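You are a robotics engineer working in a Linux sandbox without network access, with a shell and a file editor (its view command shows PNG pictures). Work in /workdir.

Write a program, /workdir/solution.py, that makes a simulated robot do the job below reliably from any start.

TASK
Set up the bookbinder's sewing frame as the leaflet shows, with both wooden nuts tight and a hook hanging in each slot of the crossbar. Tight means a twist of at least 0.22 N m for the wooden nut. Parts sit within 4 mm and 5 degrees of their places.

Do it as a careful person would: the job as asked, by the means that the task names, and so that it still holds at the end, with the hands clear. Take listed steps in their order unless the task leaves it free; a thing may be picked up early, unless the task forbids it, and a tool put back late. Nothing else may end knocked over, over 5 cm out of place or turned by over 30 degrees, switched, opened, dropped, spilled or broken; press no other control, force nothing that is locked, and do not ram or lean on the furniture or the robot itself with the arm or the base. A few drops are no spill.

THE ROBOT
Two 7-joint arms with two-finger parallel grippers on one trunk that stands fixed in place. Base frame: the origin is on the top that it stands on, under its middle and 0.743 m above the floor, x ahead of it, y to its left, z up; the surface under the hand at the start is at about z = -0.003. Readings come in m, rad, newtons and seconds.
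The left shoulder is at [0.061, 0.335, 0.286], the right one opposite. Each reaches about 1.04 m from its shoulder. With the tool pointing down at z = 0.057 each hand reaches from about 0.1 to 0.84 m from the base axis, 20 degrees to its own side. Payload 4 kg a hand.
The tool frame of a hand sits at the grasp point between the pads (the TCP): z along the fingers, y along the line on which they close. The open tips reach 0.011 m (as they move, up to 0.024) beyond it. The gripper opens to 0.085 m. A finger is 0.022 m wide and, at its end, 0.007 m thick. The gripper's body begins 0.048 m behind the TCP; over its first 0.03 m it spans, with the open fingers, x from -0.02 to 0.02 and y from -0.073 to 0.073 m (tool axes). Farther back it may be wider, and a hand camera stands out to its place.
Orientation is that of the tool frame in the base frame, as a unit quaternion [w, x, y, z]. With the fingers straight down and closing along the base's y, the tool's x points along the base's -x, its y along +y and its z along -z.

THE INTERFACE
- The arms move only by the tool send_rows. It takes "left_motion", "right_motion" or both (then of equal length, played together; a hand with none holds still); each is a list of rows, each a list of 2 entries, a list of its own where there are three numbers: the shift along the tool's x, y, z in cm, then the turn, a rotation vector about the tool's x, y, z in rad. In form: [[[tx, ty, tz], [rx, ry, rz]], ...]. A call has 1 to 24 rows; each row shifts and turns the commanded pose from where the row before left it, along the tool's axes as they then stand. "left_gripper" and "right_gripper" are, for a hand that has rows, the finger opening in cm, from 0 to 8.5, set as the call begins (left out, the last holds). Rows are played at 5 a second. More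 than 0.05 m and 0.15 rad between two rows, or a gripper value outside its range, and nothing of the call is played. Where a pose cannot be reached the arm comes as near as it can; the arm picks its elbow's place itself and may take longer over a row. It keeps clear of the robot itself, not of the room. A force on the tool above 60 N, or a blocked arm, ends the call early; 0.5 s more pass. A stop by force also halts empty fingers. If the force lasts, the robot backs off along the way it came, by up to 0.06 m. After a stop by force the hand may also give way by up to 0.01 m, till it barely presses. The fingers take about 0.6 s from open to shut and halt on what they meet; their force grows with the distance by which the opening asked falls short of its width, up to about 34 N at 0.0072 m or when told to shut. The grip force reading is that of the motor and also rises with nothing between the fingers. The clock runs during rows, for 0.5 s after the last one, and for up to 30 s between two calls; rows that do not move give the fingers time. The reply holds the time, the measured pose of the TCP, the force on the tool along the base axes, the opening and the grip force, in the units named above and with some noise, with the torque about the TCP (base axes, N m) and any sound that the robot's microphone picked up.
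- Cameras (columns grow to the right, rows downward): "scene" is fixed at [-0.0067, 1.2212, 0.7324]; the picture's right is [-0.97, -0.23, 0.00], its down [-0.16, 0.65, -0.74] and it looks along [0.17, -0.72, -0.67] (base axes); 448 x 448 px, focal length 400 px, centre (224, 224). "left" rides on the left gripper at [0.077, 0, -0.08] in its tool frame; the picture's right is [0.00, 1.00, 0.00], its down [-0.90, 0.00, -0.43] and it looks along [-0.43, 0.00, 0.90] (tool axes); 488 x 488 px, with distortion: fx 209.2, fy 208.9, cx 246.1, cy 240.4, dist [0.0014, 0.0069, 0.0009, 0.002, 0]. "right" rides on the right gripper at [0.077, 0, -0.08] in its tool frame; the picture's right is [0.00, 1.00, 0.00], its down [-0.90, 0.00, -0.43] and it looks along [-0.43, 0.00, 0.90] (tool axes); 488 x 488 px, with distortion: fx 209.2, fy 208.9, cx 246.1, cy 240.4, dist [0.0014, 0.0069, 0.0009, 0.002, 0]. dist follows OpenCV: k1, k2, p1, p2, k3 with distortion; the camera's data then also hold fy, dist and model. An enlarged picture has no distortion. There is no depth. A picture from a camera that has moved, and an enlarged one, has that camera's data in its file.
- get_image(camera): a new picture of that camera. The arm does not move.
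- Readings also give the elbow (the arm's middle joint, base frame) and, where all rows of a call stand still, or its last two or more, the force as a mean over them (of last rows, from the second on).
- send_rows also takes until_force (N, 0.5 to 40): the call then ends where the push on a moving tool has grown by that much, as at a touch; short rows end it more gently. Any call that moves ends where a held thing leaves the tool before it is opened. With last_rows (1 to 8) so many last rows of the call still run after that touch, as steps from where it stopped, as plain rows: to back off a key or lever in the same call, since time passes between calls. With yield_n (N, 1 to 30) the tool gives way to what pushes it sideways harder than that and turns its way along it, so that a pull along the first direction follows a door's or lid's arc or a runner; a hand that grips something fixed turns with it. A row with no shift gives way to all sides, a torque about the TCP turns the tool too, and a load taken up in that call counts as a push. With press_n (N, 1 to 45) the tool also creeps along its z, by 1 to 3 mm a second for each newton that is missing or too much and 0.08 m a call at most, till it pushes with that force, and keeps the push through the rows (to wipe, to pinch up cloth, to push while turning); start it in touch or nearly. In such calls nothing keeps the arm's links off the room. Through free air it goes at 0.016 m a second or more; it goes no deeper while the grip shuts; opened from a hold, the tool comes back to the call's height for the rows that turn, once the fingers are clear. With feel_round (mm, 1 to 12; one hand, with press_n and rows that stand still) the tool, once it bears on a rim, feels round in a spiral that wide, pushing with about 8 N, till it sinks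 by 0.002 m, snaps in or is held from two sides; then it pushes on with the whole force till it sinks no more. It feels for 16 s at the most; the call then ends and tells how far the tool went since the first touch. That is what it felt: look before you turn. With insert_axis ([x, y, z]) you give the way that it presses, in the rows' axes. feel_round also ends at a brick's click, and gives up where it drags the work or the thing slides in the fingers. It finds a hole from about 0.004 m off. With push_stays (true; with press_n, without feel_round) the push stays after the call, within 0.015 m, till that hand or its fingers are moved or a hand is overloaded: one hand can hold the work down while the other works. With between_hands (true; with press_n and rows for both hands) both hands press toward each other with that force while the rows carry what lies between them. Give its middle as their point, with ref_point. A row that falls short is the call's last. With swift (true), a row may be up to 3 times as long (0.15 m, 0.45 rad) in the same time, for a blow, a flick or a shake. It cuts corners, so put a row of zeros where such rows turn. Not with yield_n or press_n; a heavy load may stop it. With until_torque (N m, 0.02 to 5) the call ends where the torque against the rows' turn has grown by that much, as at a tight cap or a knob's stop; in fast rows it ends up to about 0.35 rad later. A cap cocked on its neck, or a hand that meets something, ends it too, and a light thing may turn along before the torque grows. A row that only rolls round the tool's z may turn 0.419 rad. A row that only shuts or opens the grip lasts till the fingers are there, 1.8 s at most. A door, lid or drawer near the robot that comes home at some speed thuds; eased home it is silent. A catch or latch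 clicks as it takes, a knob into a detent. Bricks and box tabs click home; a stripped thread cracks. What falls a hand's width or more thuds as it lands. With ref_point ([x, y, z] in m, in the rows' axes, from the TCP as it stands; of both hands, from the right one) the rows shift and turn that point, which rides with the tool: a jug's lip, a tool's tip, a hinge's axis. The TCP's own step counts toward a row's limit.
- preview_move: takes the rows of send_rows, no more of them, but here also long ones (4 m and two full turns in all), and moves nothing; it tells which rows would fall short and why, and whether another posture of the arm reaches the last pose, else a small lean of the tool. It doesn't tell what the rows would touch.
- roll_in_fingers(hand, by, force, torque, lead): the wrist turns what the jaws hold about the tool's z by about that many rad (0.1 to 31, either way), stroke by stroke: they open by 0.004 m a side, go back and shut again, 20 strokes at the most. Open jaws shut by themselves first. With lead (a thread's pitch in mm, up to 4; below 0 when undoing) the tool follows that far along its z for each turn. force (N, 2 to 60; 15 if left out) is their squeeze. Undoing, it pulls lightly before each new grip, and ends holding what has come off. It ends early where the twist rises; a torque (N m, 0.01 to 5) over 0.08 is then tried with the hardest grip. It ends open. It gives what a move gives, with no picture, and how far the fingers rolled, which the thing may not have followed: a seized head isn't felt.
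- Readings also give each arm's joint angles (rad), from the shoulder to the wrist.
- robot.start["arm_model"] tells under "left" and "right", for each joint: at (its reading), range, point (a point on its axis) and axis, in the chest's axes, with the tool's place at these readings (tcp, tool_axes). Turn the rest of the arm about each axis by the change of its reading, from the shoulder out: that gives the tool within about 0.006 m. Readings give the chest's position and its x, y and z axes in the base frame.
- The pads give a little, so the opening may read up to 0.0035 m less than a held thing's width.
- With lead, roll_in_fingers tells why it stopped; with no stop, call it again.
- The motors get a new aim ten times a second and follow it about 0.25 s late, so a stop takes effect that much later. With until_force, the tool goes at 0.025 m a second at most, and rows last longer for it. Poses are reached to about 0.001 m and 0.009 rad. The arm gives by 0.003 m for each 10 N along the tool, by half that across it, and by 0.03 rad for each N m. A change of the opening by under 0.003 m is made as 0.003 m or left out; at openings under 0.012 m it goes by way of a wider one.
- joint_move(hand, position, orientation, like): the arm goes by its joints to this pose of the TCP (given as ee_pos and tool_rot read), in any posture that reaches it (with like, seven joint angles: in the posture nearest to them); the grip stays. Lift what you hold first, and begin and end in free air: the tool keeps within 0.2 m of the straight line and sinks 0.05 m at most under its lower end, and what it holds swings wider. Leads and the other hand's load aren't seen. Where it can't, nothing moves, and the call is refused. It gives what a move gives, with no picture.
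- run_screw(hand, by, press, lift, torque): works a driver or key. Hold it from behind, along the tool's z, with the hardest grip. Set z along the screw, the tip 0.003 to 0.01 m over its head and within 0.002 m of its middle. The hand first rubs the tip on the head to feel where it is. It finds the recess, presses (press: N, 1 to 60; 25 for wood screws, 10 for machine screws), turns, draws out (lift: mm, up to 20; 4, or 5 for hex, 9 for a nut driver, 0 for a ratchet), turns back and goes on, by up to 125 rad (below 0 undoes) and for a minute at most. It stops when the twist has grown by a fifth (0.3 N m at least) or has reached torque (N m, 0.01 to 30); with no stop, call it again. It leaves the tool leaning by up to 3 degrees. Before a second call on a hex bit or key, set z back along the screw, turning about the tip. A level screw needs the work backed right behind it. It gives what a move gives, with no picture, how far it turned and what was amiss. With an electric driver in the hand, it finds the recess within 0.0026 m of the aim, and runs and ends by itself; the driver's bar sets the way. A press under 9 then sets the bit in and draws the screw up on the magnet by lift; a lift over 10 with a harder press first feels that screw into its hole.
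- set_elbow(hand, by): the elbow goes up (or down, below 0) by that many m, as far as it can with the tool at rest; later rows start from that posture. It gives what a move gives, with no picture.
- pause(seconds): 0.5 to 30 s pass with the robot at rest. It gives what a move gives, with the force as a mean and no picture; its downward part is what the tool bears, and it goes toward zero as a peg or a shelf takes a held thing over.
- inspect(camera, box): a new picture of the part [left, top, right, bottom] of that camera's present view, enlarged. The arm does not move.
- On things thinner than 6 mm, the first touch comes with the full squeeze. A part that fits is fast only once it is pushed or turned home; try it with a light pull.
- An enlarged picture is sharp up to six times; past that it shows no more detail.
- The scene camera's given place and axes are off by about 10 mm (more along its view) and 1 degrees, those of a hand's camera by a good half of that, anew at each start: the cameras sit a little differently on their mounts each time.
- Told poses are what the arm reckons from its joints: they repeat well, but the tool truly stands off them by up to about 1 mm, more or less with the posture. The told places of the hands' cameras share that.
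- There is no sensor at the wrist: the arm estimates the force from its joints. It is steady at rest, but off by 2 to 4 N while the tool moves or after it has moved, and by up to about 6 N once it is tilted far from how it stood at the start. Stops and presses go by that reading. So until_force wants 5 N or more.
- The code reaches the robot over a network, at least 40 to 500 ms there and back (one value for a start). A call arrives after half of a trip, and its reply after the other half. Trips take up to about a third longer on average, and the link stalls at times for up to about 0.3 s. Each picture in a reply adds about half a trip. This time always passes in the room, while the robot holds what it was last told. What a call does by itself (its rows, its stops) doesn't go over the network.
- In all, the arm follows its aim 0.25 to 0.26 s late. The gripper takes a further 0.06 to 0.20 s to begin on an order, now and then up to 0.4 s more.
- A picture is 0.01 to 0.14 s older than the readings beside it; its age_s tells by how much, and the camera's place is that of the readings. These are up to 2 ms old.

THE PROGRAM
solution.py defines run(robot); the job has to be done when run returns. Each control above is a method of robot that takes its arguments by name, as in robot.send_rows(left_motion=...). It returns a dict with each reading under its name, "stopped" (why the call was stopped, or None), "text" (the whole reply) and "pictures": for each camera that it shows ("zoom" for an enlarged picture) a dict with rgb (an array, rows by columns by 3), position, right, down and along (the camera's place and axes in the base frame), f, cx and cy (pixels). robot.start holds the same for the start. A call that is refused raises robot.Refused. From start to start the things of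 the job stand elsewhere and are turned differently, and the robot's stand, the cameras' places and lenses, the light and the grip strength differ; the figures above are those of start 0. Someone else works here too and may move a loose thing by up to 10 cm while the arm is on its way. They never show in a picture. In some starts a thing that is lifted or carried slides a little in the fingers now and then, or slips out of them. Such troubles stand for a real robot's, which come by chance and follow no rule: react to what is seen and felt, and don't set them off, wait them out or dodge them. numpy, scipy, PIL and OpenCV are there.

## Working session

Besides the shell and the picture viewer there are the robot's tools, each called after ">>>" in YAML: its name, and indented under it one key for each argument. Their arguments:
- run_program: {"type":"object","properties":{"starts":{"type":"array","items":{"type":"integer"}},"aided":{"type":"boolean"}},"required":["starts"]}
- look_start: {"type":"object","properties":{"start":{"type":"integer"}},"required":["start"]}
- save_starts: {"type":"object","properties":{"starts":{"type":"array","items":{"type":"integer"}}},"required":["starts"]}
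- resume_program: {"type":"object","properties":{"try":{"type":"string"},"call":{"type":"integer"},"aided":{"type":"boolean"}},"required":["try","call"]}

Start 0 reads:
time: 0.0
left_ee_pos: [0.3874, 0.4804, 0.3093]
left_tool_rot: [0.001, 0.0, 1.0, -0.001]
left_force: [0.0, 0.0, 0.0]
left_moment: [0.0, 0.0, 0.0]
left_grip_width: 0.0851
left_finger_force: 0.1
left_joint angles: [0.209, 0.152, 0.757, 1.724, -0.11, 1.307, -2.569]
left_elbow: [0.1279, 0.323, 0.7011]
right_ee_pos: [0.3701, 0.0684, 0.2805]
right_tool_rot: [0.001, 0.0, 1.0, 0.001]
right_force: [0.0, 0.0, 0.0]
right_moment: [0.0, 0.0, 0.0]
right_grip_width: 0.0851
right_finger_force: 0.0
right_joint angles: [0.93, 0.487, 0.038, 1.3, -0.019, 1.353, 2.25]
right_elbow: [0.1818, -0.1751, 0.6581]
chest position: [-0.0001, -0.0001, 0.2858]
chest axes: [[1.0, 0.0, 0.0], [0.0, 1.0, 0.0], [0.0, 0.0, 1.0]]
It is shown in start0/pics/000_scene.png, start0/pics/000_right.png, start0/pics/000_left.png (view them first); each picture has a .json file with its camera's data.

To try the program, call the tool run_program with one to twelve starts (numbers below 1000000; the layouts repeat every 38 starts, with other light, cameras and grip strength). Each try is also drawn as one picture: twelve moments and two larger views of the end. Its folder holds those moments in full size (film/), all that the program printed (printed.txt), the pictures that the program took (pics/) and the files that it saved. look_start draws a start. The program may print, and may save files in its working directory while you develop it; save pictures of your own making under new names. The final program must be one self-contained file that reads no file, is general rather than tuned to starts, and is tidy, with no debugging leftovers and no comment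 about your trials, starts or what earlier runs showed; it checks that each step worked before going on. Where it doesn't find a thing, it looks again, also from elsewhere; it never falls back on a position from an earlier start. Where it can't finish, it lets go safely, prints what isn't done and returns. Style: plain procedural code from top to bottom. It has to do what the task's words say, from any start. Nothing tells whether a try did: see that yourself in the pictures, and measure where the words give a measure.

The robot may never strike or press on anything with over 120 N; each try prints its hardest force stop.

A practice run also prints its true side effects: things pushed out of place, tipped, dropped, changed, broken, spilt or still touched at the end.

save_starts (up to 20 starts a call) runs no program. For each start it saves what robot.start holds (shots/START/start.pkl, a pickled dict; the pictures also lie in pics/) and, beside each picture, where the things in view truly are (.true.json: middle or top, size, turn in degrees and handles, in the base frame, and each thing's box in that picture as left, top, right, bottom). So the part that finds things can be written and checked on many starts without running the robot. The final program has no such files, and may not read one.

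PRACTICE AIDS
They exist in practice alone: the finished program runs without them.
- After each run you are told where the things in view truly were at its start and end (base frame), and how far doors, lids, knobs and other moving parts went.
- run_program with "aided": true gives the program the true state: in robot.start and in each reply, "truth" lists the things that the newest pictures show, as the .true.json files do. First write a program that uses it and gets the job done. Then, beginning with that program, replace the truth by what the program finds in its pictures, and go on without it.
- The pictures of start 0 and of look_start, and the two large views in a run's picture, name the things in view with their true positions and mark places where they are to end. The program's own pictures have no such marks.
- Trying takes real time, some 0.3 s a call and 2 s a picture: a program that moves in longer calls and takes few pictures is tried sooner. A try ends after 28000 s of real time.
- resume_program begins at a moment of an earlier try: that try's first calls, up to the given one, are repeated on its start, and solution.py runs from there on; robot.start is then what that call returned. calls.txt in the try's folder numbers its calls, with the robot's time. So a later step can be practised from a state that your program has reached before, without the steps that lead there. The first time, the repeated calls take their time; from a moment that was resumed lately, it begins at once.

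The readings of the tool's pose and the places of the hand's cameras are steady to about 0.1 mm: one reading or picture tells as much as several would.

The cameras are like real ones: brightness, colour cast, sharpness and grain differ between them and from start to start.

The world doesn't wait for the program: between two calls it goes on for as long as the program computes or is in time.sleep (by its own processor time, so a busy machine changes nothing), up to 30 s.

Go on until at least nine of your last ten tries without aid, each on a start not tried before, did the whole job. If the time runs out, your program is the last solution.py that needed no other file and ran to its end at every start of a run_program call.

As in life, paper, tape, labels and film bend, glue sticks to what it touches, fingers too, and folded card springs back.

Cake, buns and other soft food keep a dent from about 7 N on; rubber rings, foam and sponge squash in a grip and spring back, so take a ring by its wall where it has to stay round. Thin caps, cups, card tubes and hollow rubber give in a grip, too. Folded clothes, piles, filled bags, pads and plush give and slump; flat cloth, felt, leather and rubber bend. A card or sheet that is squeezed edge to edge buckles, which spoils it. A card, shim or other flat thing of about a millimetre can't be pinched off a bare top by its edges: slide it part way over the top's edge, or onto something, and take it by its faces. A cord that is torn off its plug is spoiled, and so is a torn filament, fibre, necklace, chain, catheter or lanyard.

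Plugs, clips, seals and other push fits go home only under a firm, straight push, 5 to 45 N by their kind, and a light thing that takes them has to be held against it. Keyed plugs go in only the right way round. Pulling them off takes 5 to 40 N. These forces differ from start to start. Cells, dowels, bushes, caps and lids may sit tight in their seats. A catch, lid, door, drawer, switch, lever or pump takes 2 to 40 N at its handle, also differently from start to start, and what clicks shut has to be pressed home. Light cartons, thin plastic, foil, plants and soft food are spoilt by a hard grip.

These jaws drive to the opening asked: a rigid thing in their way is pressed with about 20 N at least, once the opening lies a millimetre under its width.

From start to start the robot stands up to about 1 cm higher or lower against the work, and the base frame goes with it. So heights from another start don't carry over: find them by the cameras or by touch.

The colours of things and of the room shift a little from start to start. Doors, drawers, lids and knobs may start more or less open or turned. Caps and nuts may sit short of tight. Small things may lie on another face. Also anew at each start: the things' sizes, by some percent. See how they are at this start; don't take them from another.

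```bash
cd /workdir; ls -laR . | head -50; cat start0/pics/*.json; nproc; free -g
```

```text
.:
total 16
drwxr-xr-x  4 agent agent 4096 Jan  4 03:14 .
drwxr-xr-x 22 root  root  4096 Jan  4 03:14 ..
drwxr-xr-x  2 agent agent 4096 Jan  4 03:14 pics
drwxr-xr-x  3 agent agent 4096 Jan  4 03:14 start0

./pics:
total 8
drwxr-xr-x 2 agent agent 4096 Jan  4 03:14 .
drwxr-xr-x 4 agent agent 4096 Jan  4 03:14 ..

./start0:
total 12
drwxr-xr-x 3 agent agent 4096 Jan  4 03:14 .
drwxr-xr-x 4 agent agent 4096 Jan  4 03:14 ..
drwxr-xr-x 2 agent agent 4096 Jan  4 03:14 pics

./start0/pics:
total 1032
drwxr-xr-x 2 agent agent   4096 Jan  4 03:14 .
drwxr-xr-x 3 agent agent   4096 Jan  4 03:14 ..
-rw-r--r-- 1 agent agent    268 Jan  1  1970 000_left.json
-rw-r--r-- 1 agent agent 303215 Jan  1  1970 000_left.png
-rw-r--r-- 1 agent agent    271 Jan  1  1970 000_right.json
-rw-r--r-- 1 agent agent 401402 Jan  1  1970 000_right.png
-rw-r--r-- 1 agent agent    198 Jan  1  1970 000_scene.json
-rw-r--r-- 1 agent agent 324459 Jan  1  1970 000_scene.png
{"position": [0.3116, 0.481, 0.3886], "right": [-0.0, 1.0, 0.0004], "down": [0.9018, -0.0001, 0.4322], "along": [0.4322, 0.0004, -0.9018], "f": 209.2, "cx": 246.1, "cy": 240.4, "fy": 208.9, "dist": [0.0014, 0.0069, 0.0009, 0.002, 0], "model": "radial", "age_s": 0.091}{"position": [0.2923, 0.0682, 0.359], "right": [-0.0006, 1.0, 0.0034], "down": [0.9019, -0.0009, 0.4319], "along": [0.4319, 0.0034, -0.9019], "f": 209.2, "cx": 246.1, "cy": 240.4, "fy": 208.9, "dist": [0.0014, 0.0069, 0.0009, 0.002, 0], "model": "radial", "age_s": 0.101}{"position": [-0.0067, 1.2212, 0.7324], "right": [-0.9721, -0.2344, 0.0], "down": [-0.157, 0.6511, -0.7425], "along": [0.174, -0.7219, -0.6698], "f": 400.5, "cx": 224.0, "cy": 224.0, "age_s": 0.096}2
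               total        used        free      shared  buff/cache   available
Mem:               3           0           3           0           0           3
Swap:              0           0           0
```

View /workdir/start0/pics/000_scene.png

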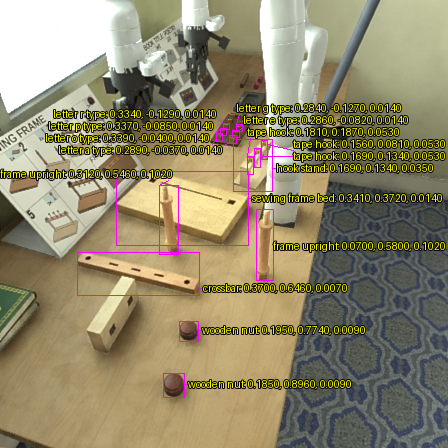

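View /workdir/start0/pics/000_right.png

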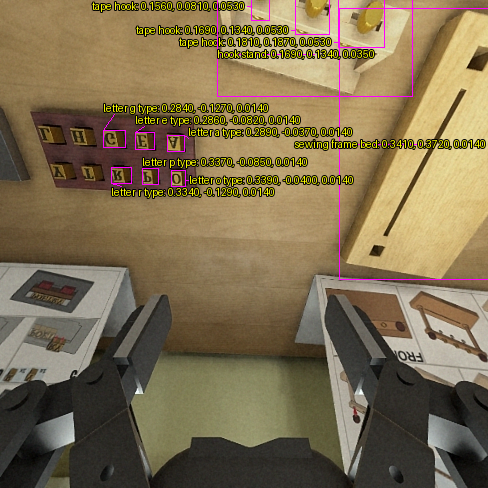

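View /workdir/start0/pics/000_left.png

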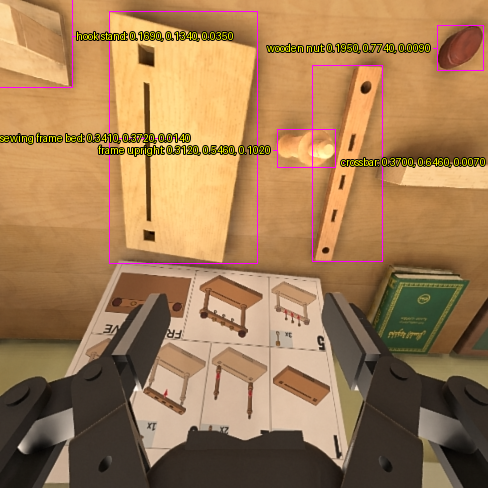

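>>> save_starts:
  starts: [0,1,2,3,4,5,6,7,8,9,10,11,12,13,14,15,16,17,18,19]

```text
shots/0: start.pkl, pics/000_scene.true.json, pics/000_right.true.json, pics/000_left.true.json
shots/1: start.pkl, pics/000_scene.true.json, pics/000_right.true.json, pics/000_left.true.json
shots/2: start.pkl, pics/000_scene.true.json, pics/000_right.true.json, pics/000_left.true.json
shots/3: start.pkl, pics/000_scene.true.json, pics/000_right.true.json, pics/000_left.true.json
shots/4: start.pkl, pics/000_scene.true.json, pics/000_right.true.json, pics/000_left.true.json
shots/5: start.pkl, pics/000_scene.true.json, pics/000_right.true.json, pics/000_left.true.json
shots/6: start.pkl, pics/000_scene.true.json, pics/000_right.true.json, pics/000_left.true.json
shots/7: start.pkl, pics/000_scene.true.json, pics/000_right.true.json, pics/000_left.true.json
shots/8: start.pkl, pics/000_scene.true.json, pics/000_right.true.json, pics/000_left.true.json
shots/9: start.pkl, 
shots/10: start.pkl, pics/000_scene.true.json, pics/000_right.true.json, pics/000_left.true.json
shots/11: start.pkl, pics/000_scene.true.json, pics/000_right.true.json, pics/000_left.true.json
shots/12: start.pkl, pics/000_scene.true.json, pics/000_right.true.json, pics/000_left.true.json
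shots/13: start.pkl, pics/000_scene.true.json, pics/000_right.true.json, pics/000_left.true.json
shots/14: start.pkl, pics/000_scene.true.json, pics/000_right.true.json, pics/000_left.true.json
shots/15: start.pkl, pics/000_scene.true.json, pics/000_right.true.json, pics/000_left.true.json
shots/16: start.pkl, pics/000_scene.true.json, pics/000_right.true.json, pics/000_left.true.json
shots/17: start.pkl, pics/000_scene.true.json, pics/000_right.true.json, pics/000_left.true.json
shots/18: start.pkl, pics/000_scene.true.json, pics/000_right.true.json, pics/000_left.true.json
shots/19: start.pkl, pics/000_scene.true.json, pics/000_right.true.json, pics/000_left.true.json
```

>>> look_start:
  start: 1

```text
time: 0.0
left_ee_pos: [0.3948, 0.431, 0.299]
left_tool_rot: [0.0, 0.0, 1.0, 0.001]
left_force: [0.0, 0.0, 0.0]
left_moment: [0.0, 0.0, 0.0]
left_grip_width: 0.0853
left_finger_force: 0.1
left_joint angles: [0.682, 0.188, 1.168, 1.785, -0.18, 1.285, -2.613]
left_elbow: [0.132, 0.284, 0.6979]
right_ee_pos: [0.4524, 0.0827, 0.2721]
right_tool_rot: [0.0, 0.0, 1.0, 0.0]
right_force: [0.0, 0.0, 0.0]
right_moment: [0.0, 0.0, 0.0]
right_grip_width: 0.0853
right_finger_force: 0.1
right_joint angles: [0.812, 0.658, 0.009, 1.031, -0.005, 1.452, 2.337]
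right_elbow: [0.2411, -0.147, 0.619]
chest position: [0.0, -0.0001, 0.2857]
chest axes: [[1.0, -0.0003, 0.0], [0.0003, 1.0, 0.0], [0.0, 0.0, 1.0]]
pictures: runs/002_start1/pics/000_scene.png, runs/002_start1/pics/000_right.png, runs/002_start1/pics/000_left.png
```

```bash
cd /workdir; ls -R shots/0 shots/9; cat shots/0/pics/000_scene.true.json; echo; cat shots/0/pics/000_left.true.json; python3 -c "
import pickle
s=pickle.load(open('shots/0/start.pkl','rb'))
for k,v in s.items():
    if k=='pictures':
        for c,p in v.items(): print(c,{a:(b if a!='rgb' else b.shape) for a,b in p.items()})
    else: print(k,':',v)
"; python3 -V; pip list 2>/dev/null
```

```text
shots/0:
pics
start.pkl

shots/0/pics:
000_left.json
000_left.png
000_left.true.json
000_right.json
000_right.png
000_right.true.json
000_scene.json
000_scene.png
000_scene.true.json

shots/9:
pics
start.pkl

shots/9/pics:
000_left.json
000_left.png
000_right.json
000_right.png
000_scene.json
000_scene.png
{"time_s": 0.0, "things": [{"name": "sewing frame bed", "centre": [0.341, 0.372, 0.014], "size": [0.336, 0.188, 0.034], "yaw": 169.0, "tilt": 0, "foot_top_z": [-0.003, 0.031], "box": [116, 171, 248, 245]}, {"name": "frame upright", "centre": [0.312, 0.546, 0.102], "size": [0.034, 0.034, 0.21], "yaw": 53.0, "tilt": 0, "foot_top_z": [-0.003, 0.207], "box": [159, 185, 178, 254]}, {"name": "frame upright", "centre": [0.07, 0.58, 0.102], "size": [0.034, 0.034, 0.21], "yaw": 114.0, "tilt": 0, "foot_top_z": [-0.003, 0.207], "box": [256, 209, 273, 280]}, {"name": "crossbar", "centre": [0.37, 0.646, 0.007], "size": [0.316, 0.034, 0.02], "yaw": -4.0, "tilt": 0, "foot_top_z": [-0.003, 0.017], "box": [77, 252, 199, 295]}, {"name": "tape hook", "centre": [0.181, 0.187, 0.053], "size": [0.02, 0.019, 0.068], "yaw": -103.0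, "tilt": 0, "foot_top_z": [0.019, 0.087], "box": [247, 156, 253, 174]}, {"name": "tape hook", "centre": [0.169, 0.134, 0.053], "size": [0.02, 0.019, 0.068], "yaw": -103.0, "tilt": 0, "foot_top_z": [0.019, 0.087], "box": [254, 148, 260, 167]}, {"name": "tape hook", "centre": [0.156, 0.081, 0.053], "size": [0.02, 0.019, 0.068], "yaw": -103.0, "tilt": 0, "foot_top_z": [0.019, 0.087], "box": [261, 140, 267, 159]}, {"name": "wooden nut", "centre": [0.195, 0.774, 0.009], "size": [0.04, 0.04, 0.025], "yaw": 150.0, "tilt": 0, "foot_top_z": [-0.003, 0.022], "box": [179, 321, 198, 341]}, {"name": "wooden nut", "centre": [0.185, 0.896, 0.009], "size": [0.04, 0.04, 0.025], "yaw": 32.0, "tilt": 0, "foot_top_z": [-0.003, 0.022], "box": [163, 373, 184, 397]}, {"name": "letter o type", "centre": [0.339, -0.04, 0.014], "size": [0.016, 0.02, 0.023], "yaw": -93.0, "tilt": 0, "foot_top_z": [0.003, 0.026], "box": [216, 133, 222, 141]}, {"name": "letter a type", "centre": [0.289, -0.037, 0.014], "size": [0.018, 0.02, 0.023], "yaw": -93.0, "tilt": 0, "foot_top_z": [0.003, 0.026], "box": [229, 135, 236, 143]}, {"name": "letter p type", "centre": [0.337, -0.085, 0.014], "size": [0.015, 0.02, 0.023], "yaw": -93.0, "tilt": 0, "foot_top_z": [0.003, 0.026], "box": [220, 128, 226, 135]}, {"name": "letter e type", "centre": [0.286, -0.082, 0.014], "size": [0.015, 0.02, 0.023], "yaw": -93.0, "tilt": 0, "foot_top_z": [0.003, 0.026], "box": [232, 130, 239, 137]}, {"name": "hook stand", "centre": [0.169, 0.134, 0.035], "size": [0.188, 0.079, 0.075], "yaw": -103.0, "tilt": 0, "foot_top_z": [-0.003, 0.072], "box": [233, 139, 272, 191]}, {"name": "letter r type", "centre": [0.334, -0.129, 0.014], "size": [0.017, 0.02, 0.023], "yaw": -93.0, "tilt": 0, "foot_top_z": [0.003, 0.026], "box": [223, 123, 229, 129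]}, {"name": "letter g type", "centre": [0.284, -0.127, 0.014], "size": [0.016, 0.02, 0.023], "yaw": -93.0, "tilt": 0, "foot_top_z": [0.003, 0.026], "box": [236, 124, 242, 131]}]}
{"time_s": 0.0, "things": [{"name": "sewing frame bed", "centre": [0.341, 0.372, 0.014], "size": [0.336, 0.188, 0.034], "yaw": 169.0, "tilt": 0, "foot_top_z": [-0.003, 0.031], "box": [109, 11, 257, 263]}, {"name": "frame upright", "centre": [0.312, 0.546, 0.102], "size": [0.034, 0.034, 0.21], "yaw": 53.0, "tilt": 0, "foot_top_z": [-0.003, 0.207], "box": [277, 129, 335, 167]}, {"name": "frame upright", "centre": [0.07, 0.58, 0.102], "size": [0.034, 0.034, 0.21], "yaw": 114.0, "tilt": 0, "foot_top_z": [-0.003, 0.207]}, {"name": "crossbar", "centre": [0.37, 0.646, 0.007], "size": [0.316, 0.034, 0.02], "yaw": -4.0, "tilt": 0, "foot_top_z": [-0.003, 0.017], "box": [312, 65, 382, 261]}, {"name": "tape hook", "centre": [0.181, 0.187, 0.053], "size": [0.02, 0.019, 0.068], "yaw": -103.0, "tilt": 0, "foot_top_z": [0.019, 0.087]}, {"name": "tape hook", "centre": [0.169, 0.134, 0.053], "size": [0.02, 0.019, 0.068], "yaw": -103.0, "tilt": 0, "foot_top_z": [0.019, 0.087]}, {"name": "tape hook", "centre": [0.156, 0.081, 0.053], "size": [0.02, 0.019, 0.068], "yaw": -103.0, "tilt": 0, "foot_top_z": [0.019, 0.087]}, {"name": "wooden nut", "centre": [0.195, 0.774, 0.009], "size": [0.04, 0.04, 0.025], "yaw": 150.0, "tilt": 0, "foot_top_z": [-0.003, 0.022], "box": [437, 25, 483, 70]}, {"name": "wooden nut", "centre": [0.185, 0.896, 0.009], "size": [0.04, 0.04, 0.025], "yaw": 32.0, "tilt": 0, "foot_top_z": [-0.003, 0.022]}, {"name": "letter o type", "centre": [0.339, -0.04, 0.014], "size": [0.016, 0.02, 0.023], "yaw": -93.0, "tilt": 0, "foot_top_z": [0.003, 0.026]}, {"name": "letter a type", "centre": [0.289, -0.037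, 0.014], "size": [0.018, 0.02, 0.023], "yaw": -93.0, "tilt": 0, "foot_top_z": [0.003, 0.026]}, {"name": "letter p type", "centre": [0.337, -0.085, 0.014], "size": [0.015, 0.02, 0.023], "yaw": -93.0, "tilt": 0, "foot_top_z": [0.003, 0.026]}, {"name": "letter e type", "centre": [0.286, -0.082, 0.014], "size": [0.015, 0.02, 0.023], "yaw": -93.0, "tilt": 0, "foot_top_z": [0.003, 0.026]}, {"name": "hook stand", "centre": [0.169, 0.134, 0.035], "size": [0.188, 0.079, 0.075], "yaw": -103.0, "tilt": 0, "foot_top_z": [-0.003, 0.072], "box": [-9, -10, 72, 87]}, {"name": "letter r type", "centre": [0.334, -0.129, 0.014], "size": [0.017, 0.02, 0.023], "yaw": -93.0, "tilt": 0, "foot_top_z": [0.003, 0.026]}, {"name": "letter g type", "centre": [0.284, -0.127, 0.014], "size": [0.016, 0.02, 0.023], "yaw": -93.0, "tilt": 0, "foot_top_z": [0.003, 0.026]}]}stopped : None
text : time: 0.0
left_ee_pos: [0.3874, 0.4804, 0.3093]
left_tool_rot: [0.001, 0.0, 1.0, -0.001]
left_force: [0.0, 0.0, 0.0]
left_moment: [0.0, 0.0, 0.0]
left_grip_width: 0.0851
left_finger_force: 0.1
left_joint angles: [0.209, 0.152, 0.757, 1.724, -0.11, 1.307, -2.569]
left_elbow: [0.1279, 0.323, 0.7011]
right_ee_pos: [0.3701, 0.0684, 0.2805]
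right_tool_rot: [0.001, 0.0, 1.0, 0.001]
right_force: [0.0, 0.0, 0.0]
right_moment: [0.0, 0.0, 0.0]
right_grip_width: 0.0851
right_finger_force: 0.0
right_joint angles: [0.93, 0.487, 0.038, 1.3, -0.019, 1.353, 2.25]
right_elbow: [0.1818, -0.1751, 0.6581]
chest position: [-0.0001, -0.0001, 0.2858]
chest axes: [[1.0, 0.0, 0.0], [0.0, 1.0, 0.0], [0.0, 0.0, 1.0]]
time : 0.0
left_ee_pos : [0.3874, 0.4804, 0.3093]
left_tool_rot : [0.001, 0.0, 1.0, -0.001]
left_force : [0.0, 0.0, 0.0]
left_moment : [0.0, 0.0, 0.0]
left_grip_width : 0.0851
left_finger_force : 0.1
left_joint angles : [0.209, 0.152, 0.757, 1.724, -0.11, 1.307, -2.569]
left_elbow : [0.1279, 0.323, 0.7011]
right_ee_pos : [0.3701, 0.0684, 0.2805]
right_tool_rot : [0.001, 0.0, 1.0, 0.001]
right_force : [0.0, 0.0, 0.0]
right_moment : [0.0, 0.0, 0.0]
right_grip_width : 0.0851
right_finger_force : 0.0
right_joint angles : [0.93, 0.487, 0.038, 1.3, -0.019, 1.353, 2.25]
right_elbow : [0.1818, -0.1751, 0.6581]
chest position : [-0.0001, -0.0001, 0.2858]
chest axes : [[1.0, 0.0, 0.0], [0.0, 1.0, 0.0], [0.0, 0.0, 1.0]]
scene {'position': array([-0.0067,  1.2212,  0.7324]), 'right': array([-0.9721, -0.2344,  0.    ]), 'down': array([-0.157 ,  0.6511, -0.7425]), 'along': array([ 0.174 , -0.7219, -0.6698]), 'f': 400.5, 'cx': 224.0, 'cy': 224.0, 'age_s': 0.096, 'rgb': (448, 448, 3)}
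right {'position': array([0.2923, 0.0682, 0.359 ]), 'right': array([-6.0e-04,  1.0e+00,  3.4e-03]), 'down': array([ 9.019e-01, -9.000e-04,  4.319e-01]), 'along': array([ 0.4319,  0.0034, -0.9019]), 'f': 209.2, 'cx': 246.1, 'cy': 240.4, 'fy': 208.9, 'dist': array([0.0014, 0.0069, 0.0009, 0.002 , 0.    ]), 'model': 'radial', 'age_s': 0.101, 'rgb': (488, 488, 3)}
left {'position': array([0.3116, 0.481 , 0.3886]), 'right': array([-0.e+00,  1.e+00,  4.e-04]), 'down': array([ 9.018e-01, -1.000e-04,  4.322e-01]), 'along': array([ 4.322e-01,  4.000e-04, -9.018e-01]), 'f': 209.2, 'cx': 246.1, 'cy': 240.4, 'fy': 208.9, 'dist': array([0.0014, 0.0069, 0.0009, 0.002 , 0.    ]), 'model': 'radial', 'age_s': 0.091, 'rgb': (488, 488, 3)}
arm_model : {'left': {'at': [0.20961, 0.15237, 0.75765, 1.72404, -0.11083, 1.30778, -2.56965], 'range': [[-3.05433, 3.05433], [-2.19911, 2.19911], [-3.05433, 3.05433], [0.03491, 2.53073], [-3.05433, 3.05433], [-2.04204, 2.04204], [-3.05433, 3.05433]], 'point': [[0.06, 0.33, -0.1283], [0.0611, 0.3353, 0.0], [0.0937, 0.3348, 0.208], [0.1282, 0.3228, 0.4153], [0.3009, 0.426, 0.3604], [0.3871, 0.4811, 0.3329], [0.3874, 0.4807, 0.1655]], 'axis': [[0.0, 0.0, -1.0], [0.208, 0.9781, 0.0], [0.1485, -0.0316, 0.9884], [-0.5132, 0.8519, 0.1043], [0.8128, 0.5215, -0.2598], [-0.5406, 0.8413, -0.0024], [0.0015, -0.0019, -1.0]], 'slides': [False, False, False, False, False, False, False], 'tcp': [0.3876, 0.4804, 0.0234], 'tool_axes': [[-1.0, 0.0009, -0.0015], [0.0009, 1.0, -0.0019], [0.0015, -0.0019, -1.0]]}, 'right': {'at': [0.93009, 0.48712, 0.03892, 1.30044, -0.01868, 1.3528, 2.2499], 'range': [[-3.05433, 3.05433], [-2.19911, 2.19911], [-3.05433, 3.05433], [0.03491, 2.53073], [-3.05433, 3.05433], [-2.04204, 2.04204], [-3.05433, 3.05433]], 'point': [[0.06, -0.33, -0.1283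], [0.0643, -0.3332, 0.0], [0.1283, -0.2581, 0.1859], [0.1822, -0.1751, 0.3717], [0.3051, -0.0127, 0.3268], [0.3699, 0.0679, 0.3041], [0.3699, 0.0682, 0.1366]], 'axis': [[0.0, 0.0, 1.0], [-0.8017, 0.5978, 0.0], [-0.2798, -0.3753, -0.8837], [-0.7805, 0.6249, -0.0182], [-0.6134, -0.76, 0.2148], [-0.7781, 0.6281, 0.0001], [-0.0009, -0.0013, 1.0]], 'slides': [False, False, False, False, False, False, False], 'tcp': [0.3701, 0.0684, -0.0054], 'tool_axes': [[-1.0, 0.0, -0.0009], [0.0, 1.0, 0.0013], [0.0009, 0.0013, -1.0]]}}
Python 3.13.15
```

>>> save_starts:
  starts: [20,21,22,23,24,25,26,27,28,29,30,31,32,33,34,35,36,37]

```text
shots/20: start.pkl, pics/000_scene.true.json, pics/000_right.true.json, pics/000_left.true.json
shots/21: start.pkl, pics/000_scene.true.json, pics/000_right.true.json, pics/000_left.true.json
shots/22: start.pkl, pics/000_scene.true.json, pics/000_right.true.json, pics/000_left.true.json
shots/23: start.pkl, pics/000_scene.true.json, pics/000_right.true.json, pics/000_left.true.json
shots/24: start.pkl, pics/000_scene.true.json, pics/000_right.true.json, pics/000_left.true.json
shots/25: start.pkl, pics/000_scene.true.json, pics/000_right.true.json, pics/000_left.true.json
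shots/26: start.pkl, pics/000_scene.true.json, pics/000_right.true.json, pics/000_left.true.json
shots/27: start.pkl, pics/000_scene.true.json, pics/000_right.true.json, pics/000_left.true.json
shots/28: start.pkl, pics/000_scene.true.json, pics/000_right.true.json, pics/000_left.true.json
shots/29: start.pkl, pics/000_scene.true.json, pics/000_right.true.json, pics/000_left.true.json
shots/30: start.pkl, pics/000_scene.true.json, pics/000_right.true.json, pics/000_left.true.json
shots/31: start.pkl, pics/000_scene.true.json, pics/000_right.true.json, pics/000_left.true.json
shots/32: start.pkl, pics/000_scene.true.json, pics/000_right.true.json, pics/000_left.true.json
shots/33: start.pkl, pics/000_scene.true.json, pics/000_right.true.json, pics/000_left.true.json
shots/34: start.pkl, pics/000_scene.true.json, pics/000_right.true.json, pics/000_left.true.json
shots/35: start.pkl, pics/000_scene.true.json, pics/000_right.true.json, pics/000_left.true.json
shots/36: start.pkl, pics/000_scene.true.json, pics/000_right.true.json, pics/000_left.true.json
shots/37: start.pkl, pics/000_scene.true.json, pics/000_right.true.json, pics/000_left.true.json
```

```bash
cd /workdir; mkdir -p dev; cat > dev/mont.py <<'E'
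import sys
from PIL import Image, ImageDraw
def mont(files,out,cols=4,size=None,labels=None):
    ims=[Image.open(f).convert('RGB') if isinstance(f,str) else Image.fromarray(f) for f in files]
    if size: ims=[i.resize((size,int(size*i.height/i.width)),Image.LANCZOS) for i in ims]
    w=max(i.width for i in ims);h=max(i.height for i in ims)
    rows=(len(ims)+cols-1)//cols
    M=Image.new('RGB',(w*cols,h*rows))
    d=ImageDraw.Draw(M)
    for k,i in enumerate(ims):
        M.paste(i,((k%cols)*w,(k//cols)*h))
        t=labels[k] if labels else (files[k][-30:] if isinstance(files[k],str) else str(k))
        d.text(((k%cols)*w+3,(k//cols)*h+3),str(t),fill=(255,0,255))
    M.save(out)
if __name__=='__main__':
    mont(sys.argv[4:],sys.argv[1],int(sys.argv[2]),int(sys.argv[3]) or None)
E
python3 dev/mont.py /tmp/a.png 4 0 $(for i in $(seq 0 11); do echo shots/$i/pics/000_scene.png; done)
python3 dev/mont.py /tmp/b.png 4 0 $(for i in $(seq 12 23); do echo shots/$i/pics/000_scene.png; done)
python3 dev/mont.py /tmp/c.png 4 0 $(for i in $(seq 24 37); do echo shots/$i/pics/000_scene.png; done)
python3 - <<'E'
import json,pickle,os
for i in range(38):
    s=pickle.load(open(f'shots/{i}/start.pkl','rb'))
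    print(i,'L',s['left_ee_pos'],'R',s['right_ee_pos'],'cam',s['pictures']['scene']['position'],s['pictures']['scene']['along'],s['pictures']['scene']['f'])
    f=f'shots/{i}/pics/000_scene.true.json'
    if not os.path.exists(f): continue
    for t in json.load(open(f))['things']:
        if 'letter' in t['name']: continue
        if i<8: print('   ',t['name'],t['centre'],t['size'],t['yaw'],t['tilt'],t['foot_top_z'])
E
python3 -c "import numpy,scipy,cv2,PIL;print(numpy.__version__,scipy.__version__,cv2.__version__,PIL.__version__)"; python3 -c "import matplotlib" ; python3 -c "import torch"; python3 -c "import sklearn"; which gcc g++ cc
```

```text
0 L [0.3874, 0.4804, 0.3093] R [0.3701, 0.0684, 0.2805] cam [-0.0067  1.2212  0.7324] [ 0.174  -0.7219 -0.6698] 400.5
    sewing frame bed [0.341, 0.372, 0.014] [0.336, 0.188, 0.034] 169.0 0 [-0.003, 0.031]
    frame upright [0.312, 0.546, 0.102] [0.034, 0.034, 0.21] 53.0 0 [-0.003, 0.207]
    frame upright [0.07, 0.58, 0.102] [0.034, 0.034, 0.21] 114.0 0 [-0.003, 0.207]
    crossbar [0.37, 0.646, 0.007] [0.316, 0.034, 0.02] -4.0 0 [-0.003, 0.017]
    tape hook [0.181, 0.187, 0.053] [0.02, 0.019, 0.068] -103.0 0 [0.019, 0.087]
    tape hook [0.169, 0.134, 0.053] [0.02, 0.019, 0.068] -103.0 0 [0.019, 0.087]
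    tape hook [0.156, 0.081, 0.053] [0.02, 0.019, 0.068] -103.0 0 [0.019, 0.087]
    wooden nut [0.195, 0.774, 0.009] [0.04, 0.04, 0.025] 150.0 0 [-0.003, 0.022]
    wooden nut [0.185, 0.896, 0.009] [0.04, 0.04, 0.025] 32.0 0 [-0.003, 0.022]
    hook stand [0.169, 0.134, 0.035] [0.188, 0.079, 0.075] -103.0 0 [-0.003, 0.072]
1 L [0.3948, 0.431, 0.299] R [0.4524, 0.0827, 0.2721] cam [-0.3023  1.1024  1.1672] [ 0.3858 -0.5304 -0.7549] 502.8
    sewing frame bed [0.446, 0.291, 0.016] [0.351, 0.196, 0.035] -90.0 0 [-0.001, 0.034]
    frame upright [0.506, 0.59, 0.108] [0.035, 0.035, 0.219] 124.0 0 [-0.001, 0.217]
    frame upright [0.483, 0.702, 0.108] [0.035, 0.035, 0.219] -6.0 0 [-0.001, 0.217]
    crossbar [0.379, 0.528, 0.009] [0.33, 0.035, 0.021] -5.0 0 [-0.001, 0.019]
    tape hook [0.154, 0.023, 0.057] [0.021, 0.02, 0.071] -77.0 0 [0.021, 0.092]
    tape hook [0.168, -0.032, 0.057] [0.021, 0.02, 0.071] -77.0 0 [0.021, 0.092]
    wooden nut [0.215, 0.299, 0.011] [0.041, 0.041, 0.026] -47.0 0 [-0.001, 0.024]
    wooden nut [0.298, 0.812, 0.011] [0.041, 0.041, 0.026] 15.0 0 [-0.001, 0.024]
    upright stand [0.387, 0.655, 0.015] [0.155, 0.072, 0.033] -95.0 0 [-0.001, 0.032]
    leaflet [0.706, 0.297, 0.138] [0.44, 0.202, 0.278] -95.0 0 [-0.001, 0.277]
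    hook stand [0.154, 0.023, 0.038] [0.196, 0.083, 0.078] -77.0 0 [-0.001, 0.077]
2 L [0.4711, 0.5889, 0.2673] R [0.373, 0.0486, 0.2778] cam [0.4297 0.8272 1.0481] [ 0.0619 -0.3975 -0.9155] 459.0
    sewing frame bed [0.36, 0.453, 0.014] [0.353, 0.197, 0.035] 147.0 0 [-0.004, 0.032]
    frame upright [0.552, 0.66, 0.106] [0.035, 0.035, 0.22] -45.0 0 [-0.004, 0.216]
    frame upright [0.768, 0.562, 0.106] [0.035, 0.035, 0.22] 57.0 0 [-0.004, 0.216]
    crossbar [0.613, 0.526, 0.007] [0.332, 0.035, 0.021] -38.0 0 [-0.004, 0.017]
    tape hook [0.25, 0.183, 0.055] [0.021, 0.02, 0.071] -103.0 0 [0.019, 0.091]
    tape hook [0.237, 0.127, 0.055] [0.021, 0.02, 0.071] -103.0 0 [0.019, 0.091]
    tape hook [0.224, 0.071, 0.055] [0.021, 0.02, 0.071] -103.0 0 [0.019, 0.091]
    wooden nut [0.746, 0.744, 0.009] [0.041, 0.041, 0.026] -145.0 0 [-0.004, 0.022]
    wooden nut [0.629, 0.403, 0.009] [0.041, 0.041, 0.026] 153.0 0 [-0.004, 0.022]
    hook stand [0.237, 0.127, 0.036] [0.197, 0.083, 0.079] -103.0 0 [-0.004, 0.075]
    upright stand [0.668, 0.643, 0.033] [0.156, 0.073, 0.033] -128.0 90 [-0.004, 0.069]
    leaflet [0.609, 0.131, 0.123] [0.401, 0.184, 0.253] -128.0 0 [-0.004, 0.25]
3 L [0.4492, 0.5167, 0.2835] R [0.3725, 0.054, 0.2647] cam [0.3955 1.152  0.8257] [-0.0214 -0.6957 -0.718 ] 396.8
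    sewing frame bed [0.291, 0.439, 0.01] [0.341, 0.19, 0.034] 144.0 0 [-0.007, 0.027]
    frame upright [0.583, 0.812, 0.099] [0.034, 0.034, 0.212] 61.0 0 [-0.007, 0.205]
    frame upright [0.503, 0.701, 0.099] [0.034, 0.034, 0.212] 110.0 0 [-0.007, 0.205]
    crossbar [0.442, 0.65, 0.003] [0.321, 0.034, 0.02] 137.0 0 [-0.007, 0.013]
    tape hook [0.19, 0.254, 0.05] [0.02, 0.019, 0.069] -125.0 0 [0.015, 0.084]
    tape hook [0.159, 0.209, 0.05] [0.02, 0.019, 0.069] -125.0 0 [0.015, 0.084]
    tape hook [0.128, 0.163, 0.05] [0.02, 0.019, 0.069] -125.0 0 [0.015, 0.084]
    wooden nut [0.781, 0.594, 0.005] [0.04, 0.04, 0.025] 162.0 0 [-0.007, 0.018]
    wooden nut [0.658, 0.373, 0.005] [0.04, 0.04, 0.025] -162.0 0 [-0.007, 0.018]
    hook stand [0.159, 0.209, 0.031] [0.19, 0.08, 0.076] -125.0 0 [-0.007, 0.069]
    upright stand [0.673, 0.637, 0.009] [0.15, 0.07, 0.032] -129.0 0 [-0.007, 0.025]
4 L [0.4085, 0.4758, 0.36] R [0.3713, 0.0612, 0.2885] cam [0.5368 1.1933 0.8383] [ 0.0349 -0.7225 -0.6905] 504.1
    sewing frame bed [0.451, 0.342, 0.015] [0.365, 0.204, 0.036] 133.0 0 [-0.004, 0.033]
    frame upright [0.463, 0.722, 0.11] [0.036, 0.036, 0.228] 68.0 0 [-0.004, 0.224]
    frame upright [0.571, 0.758, 0.11] [0.036, 0.036, 0.228] -169.0 0 [-0.004, 0.224]
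    crossbar [0.782, 0.538, 0.007] [0.343, 0.036, 0.021] 51.0 0 [-0.004, 0.018]
    tape hook [0.255, 0.205, 0.057] [0.022, 0.02, 0.074] -122.0 0 [0.02, 0.094]
    tape hook [0.224, 0.155, 0.057] [0.022, 0.02, 0.074] -122.0 0 [0.02, 0.094]
    tape hook [0.193, 0.104, 0.057] [0.022, 0.02, 0.074] -122.0 0 [0.02, 0.094]
    wooden nut [0.412, 0.606, 0.01] [0.043, 0.043, 0.027] -13.0 0 [-0.004, 0.023]
    wooden nut [0.601, 0.622, 0.01] [0.043, 0.043, 0.027] 80.0 0 [-0.004, 0.023]
    hook stand [0.224, 0.155, 0.037] [0.204, 0.086, 0.082] -122.0 0 [-0.004, 0.078]
    leaflet [0.649, 0.044, 0.136] [0.442, 0.203, 0.279] -135.0 0 [-0.004, 0.276]
5 L [0.4362, 0.6132, 0.2729] R [0.3758, 0.018, 0.3515] cam [0.0764 1.3575 1.1028] [ 0.2209 -0.6583 -0.7196] 437.6
    sewing frame bed [0.351, 0.447, 0.009] [0.35, 0.196, 0.035] 65.0 0 [-0.009, 0.026]
    frame upright [0.734, 0.511, 0.1] [0.035, 0.035, 0.218] -15.0 0 [-0.009, 0.21]
    frame upright [0.779, 0.706, 0.1] [0.035, 0.035, 0.218] -133.0 0 [-0.009, 0.21]
    crossbar [0.595, 0.531, 0.002] [0.33, 0.035, 0.021] -38.0 0 [-0.009, 0.012]
    tape hook [0.182, 0.227, 0.049] [0.021, 0.02, 0.071] -120.0 0 [0.014, 0.085]
    tape hook [0.154, 0.178, 0.049] [0.021, 0.02, 0.071] -120.0 0 [0.014, 0.085]
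    tape hook [0.125, 0.129, 0.049] [0.021, 0.02, 0.071] -120.0 0 [0.014, 0.085]
    wooden nut [0.471, 0.748, 0.004] [0.041, 0.041, 0.026] 161.0 0 [-0.009, 0.017]
    wooden nut [0.591, 0.716, 0.004] [0.041, 0.041, 0.026] 99.0 0 [-0.009, 0.017]
    upright stand [0.649, 0.648, 0.008] [0.154, 0.072, 0.033] -128.0 0 [-0.009, 0.024]
    leaflet [0.576, 0.185, 0.128] [0.434, 0.199, 0.274] -113.0 0 [-0.009, 0.265]
    hook stand [0.154, 0.178, 0.03] [0.196, 0.082, 0.078] -120.0 0 [-0.009, 0.07]
6 L [0.4627, 0.6221, 0.3037] R [0.3718, 0.0568, 0.2969] cam [0.0546 0.2143 1.111 ] [ 0.078   0.1566 -0.9846] 349.3
    sewing frame bed [0.33, 0.311, 0.013] [0.352, 0.197, 0.035] -23.0 0 [-0.005, 0.031]
    frame upright [0.397, 0.657, 0.105] [0.035, 0.035, 0.22] -24.0 0 [-0.005, 0.215]
    frame upright [0.144, 0.656, 0.105] [0.035, 0.035, 0.22] -117.0 0 [-0.005, 0.215]
    crossbar [0.37, 0.519, 0.006] [0.332, 0.035, 0.021] 4.0 0 [-0.005, 0.016]
    tape hook [0.23, 0.089, 0.054] [0.021, 0.02, 0.071] -85.0 0 [0.018, 0.09]
    tape hook [0.235, 0.032, 0.054] [0.021, 0.02, 0.071] -85.0 0 [0.018, 0.09]
    tape hook [0.239, -0.025, 0.054] [0.021, 0.02, 0.071] -85.0 0 [0.018, 0.09]
    wooden nut [0.403, 0.84, 0.008] [0.041, 0.041, 0.026] 123.0 0 [-0.005, 0.021]
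    wooden nut [0.155, 0.827, 0.008] [0.041, 0.041, 0.026] -72.0 0 [-0.005, 0.021]
    hook stand [0.235, 0.032, 0.035] [0.197, 0.083, 0.079] -85.0 0 [-0.005, 0.074]
    upright stand [0.328, 0.682, 0.012] [0.155, 0.073, 0.033] -90.0 0 [-0.005, 0.029]
    book [0.633, 0.756, 0.033] [0.152, 0.205, 0.025] -89.0 0 [0.02, 0.045]
    book [0.633, 0.756, 0.008] [0.152, 0.205, 0.025] -93.0 0 [-0.005, 0.02]
7 L [0.4393, 0.6103, 0.308] R [0.499, -0.3355, 0.2441] cam [-0.44    1.2103  0.9914] [ 0.4409 -0.6416 -0.6277] 564.9
    sewing frame bed [0.302, 0.244, 0.016] [0.367, 0.205, 0.037] 0.0 0 [-0.003, 0.034]
    frame upright [0.018, 0.714, 0.112] [0.037, 0.037, 0.229] -153.0 0 [-0.003, 0.226]
    frame upright [0.352, 0.416, 0.112] [0.037, 0.037, 0.229] 3.0 0 [-0.003, 0.226]
    crossbar [0.149, 0.512, 0.008] [0.346, 0.037, 0.022] 6.0 0 [-0.003, 0.019]
    tape hook [0.141, 0.041, 0.058] [0.022, 0.021, 0.074] -84.0 0 [0.021, 0.096]
    tape hook [0.147, -0.018, 0.058] [0.022, 0.021, 0.074] -84.0 0 [0.021, 0.096]
    tape hook [0.153, -0.078, 0.058] [0.022, 0.021, 0.074] -84.0 0 [0.021, 0.096]
    wooden nut [0.139, 0.764, 0.011] [0.043, 0.043, 0.027] 165.0 0 [-0.003, 0.024]
    wooden nut [0.455, 0.483, 0.011] [0.043, 0.043, 0.027] -10.0 0 [-0.003, 0.024]
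    leaflet [0.602, -0.521, 0.127] [0.411, 0.188, 0.26] -91.0 0 [-0.003, 0.257]
    type case [0.297, -0.266, 0.003] [0.222, 0.103, 0.011] -91.0 0 [-0.003, 0.009]
    upright stand [0.308, 0.649, 0.015] [0.162, 0.076, 0.035] -91.0 0 [-0.003, 0.032]
8 L [0.1673, 0.6627, 0.362] R [0.3764, 0.0001, 0.3231] cam [-0.1414  1.4781  0.8073] [ 0.3175 -0.7973 -0.5134] 615.4
9 L [0.4522, 0.5998, 0.3127] R [0.3709, 0.0615, 0.2385] cam [0.9299 1.3679 1.4147] [-0.2752 -0.6243 -0.7311] 615.4
10 L [0.0648, 0.8021, 0.268] R [0.3693, 0.0713, 0.3448] cam [-0.2294  1.0027  0.7083] [ 0.5007 -0.5825 -0.6403] 360.6
11 L [0.454, 0.507, 0.2784] R [0.3694, 0.0706, 0.2813] cam [0.5534 1.5231 1.4282] [-0.078  -0.6579 -0.7491] 615.4
12 L [0.4354, 0.4519, 0.3097] R [0.3723, 0.0543, 0.3008] cam [0.4499 0.9988 0.8365] [ 0.0896 -0.6157 -0.7829] 377.8
13 L [0.4495, 0.0974, 0.2803] R [0.3634, -0.2818, 0.3625] cam [-0.7676  0.9961  1.1   ] [ 0.5902 -0.581  -0.5604] 615.4
14 L [0.4503, 0.4899, 0.3705] R [0.3739, 0.0375, 0.3563] cam [0.6314 1.1661 0.7195] [-0.269  -0.7269 -0.6319] 458.8
15 L [0.4596, 0.003, 0.3732] R [0.4651, -0.4201, 0.2811] cam [-0.6575  1.4961  1.4929] [ 0.3924 -0.685  -0.6138] 615.4
16 L [0.3958, 0.5171, 0.3488] R [0.3761, 0.0016, 0.3361] cam [0.9078 1.1473 0.7251] [-0.4418 -0.6363 -0.6324] 440.5
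17 L [0.4569, -0.0567, 0.3702] R [0.4097, -0.4783, 0.2779] cam [ 0.0284 -0.73    0.7104] [ 0.2838  0.6852 -0.6707] 404.3
18 L [0.0624, 0.6766, 0.342] R [0.3755, 0.0245, 0.2926] cam [0.0963 0.9388 0.9378] [ 0.1236 -0.5864 -0.8006] 427.4
19 L [0.066, 0.8044, 0.2996] R [0.3719, 0.0561, 0.2821] cam [0.1025 0.1773 1.0828] [ 0.1493  0.2142 -0.9653] 367.4
20 L [0.4828, 0.5455, 0.3106] R [0.3757, 0.0058, 0.2849] cam [0.4043 1.4331 0.8509] [-0.0307 -0.8414 -0.5395] 615.4
21 L [0.4307, 0.5383, 0.2739] R [0.3718, 0.0567, 0.3213] cam [0.6368 1.1556 0.8994] [-0.2189 -0.7183 -0.6604] 615.4
22 L [0.3918, 0.4895, 0.3463] R [0.3761, 0.0091, 0.3076] cam [0.3639 0.9601 0.8874] [ 0.1373 -0.5493 -0.8242] 432.5
23 L [0.4787, 0.6164, 0.2683] R [0.376, 0.006, 0.3144] cam [-0.1031  0.1081  0.8976] [ 0.5293  0.167  -0.8318] 431.4
24 L [0.3937, 0.4586, 0.3474] R [0.3758, 0.0089, 0.2804] cam [0.3462 1.0541 0.8377] [ 0.1977 -0.6092 -0.768 ] 412.9
25 L [0.1692, 0.6621, 0.3287] R [0.3766, 0.0038, 0.3248] cam [0.0758 0.3992 1.1351] [ 0.0507 -0.1069 -0.993 ] 309.2
26 L [0.381, 0.4851, 0.3051] R [0.3709, 0.0632, 0.2388] cam [-0.181   0.7403  0.9044] [ 0.3199 -0.5178 -0.7934] 417.6
27 L [0.4567, -0.0564, 0.3684] R [0.4865, -0.5355, 0.2911] cam [-0.2178 -1.224   1.4016] [ 0.2589  0.6385 -0.7248] 615.4
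28 L [0.5033, 0.5591, 0.2463] R [0.374, 0.0413, 0.2676] cam [0.5195 0.9165 0.9187] [-0.0822 -0.4699 -0.8789] 471.7
29 L [0.4291, 0.6449, 0.3208] R [0.3761, 0.0121, 0.3068] cam [0.2282 1.1643 0.6371] [-0.1559 -0.8137 -0.5599] 346.8
30 L [0.4647, 0.5309, 0.2821] R [0.376, 0.0133, 0.2485] cam [0.5666 1.0639 0.9246] [-0.1449 -0.6167 -0.7737] 383.4
31 L [0.0622, 0.6758, 0.3526] R [0.3741, 0.0398, 0.3168] cam [0.0674 1.0823 0.8264] [ 0.1673 -0.6506 -0.7408] 438.5
32 L [0.352, 0.5283, 0.3604] R [0.372, 0.0585, 0.284] cam [-0.1306  1.0204  0.8481] [ 0.384  -0.5114 -0.7688] 371.8
33 L [0.1701, 0.6617, 0.3218] R [0.3756, 0.0214, 0.2682] cam [0.064  0.1568 1.0548] [ 0.2179  0.2233 -0.9501] 361.0
34 L [0.4149, 0.5664, 0.2894] R [0.3758, 0.019, 0.2563] cam [-0.5467  0.1482  1.5024] [ 0.5858  0.164  -0.7937] 615.4
35 L [0.3759, 0.0106, 0.2501] R [0.4972, -0.5582, 0.2712] cam [-0.4185 -1.1053  1.4556] [ 0.3801  0.5702 -0.7283] 601.0
36 L [0.4572, 0.5975, 0.2841] R [0.3748, 0.034, 0.273] cam [0.0547 2.0587 1.5014] [ 0.1369 -0.7788 -0.6121] 615.4
37 L [0.4554, 0.0633, 0.3697] R [0.3609, -0.2846, 0.3442] cam [ 0.1893 -0.8168  0.7369] [ 0.0664  0.7105 -0.7006] 435.6
2.3.5 1.16.1 4.12.0 12.3.0Traceback (most recent call last):
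  File "<string>", line 1, in <module>
    import matplotlib
ModuleNotFoundError: No module named 'matplotlib'
Traceback (most recent call last):
  File "<string>", line 1, in <module>
    import torch
ModuleNotFoundError: No module named 'torch'
Traceback (most recent call last):
  File "<string>", line 1, in <module>
    import sklearn
ModuleNotFoundError: No module named 'sklearn'
which: no gcc in (/usr/local/sbin:/usr/local/bin:/usr/sbin:/usr/bin:/sbin:/bin)
which: no g++ in (/usr/local/sbin:/usr/local/bin:/usr/sbin:/usr/bin:/sbin:/bin)
which: no cc in (/usr/local/sbin:/usr/local/bin:/usr/sbin:/usr/bin:/sbin:/bin)
```

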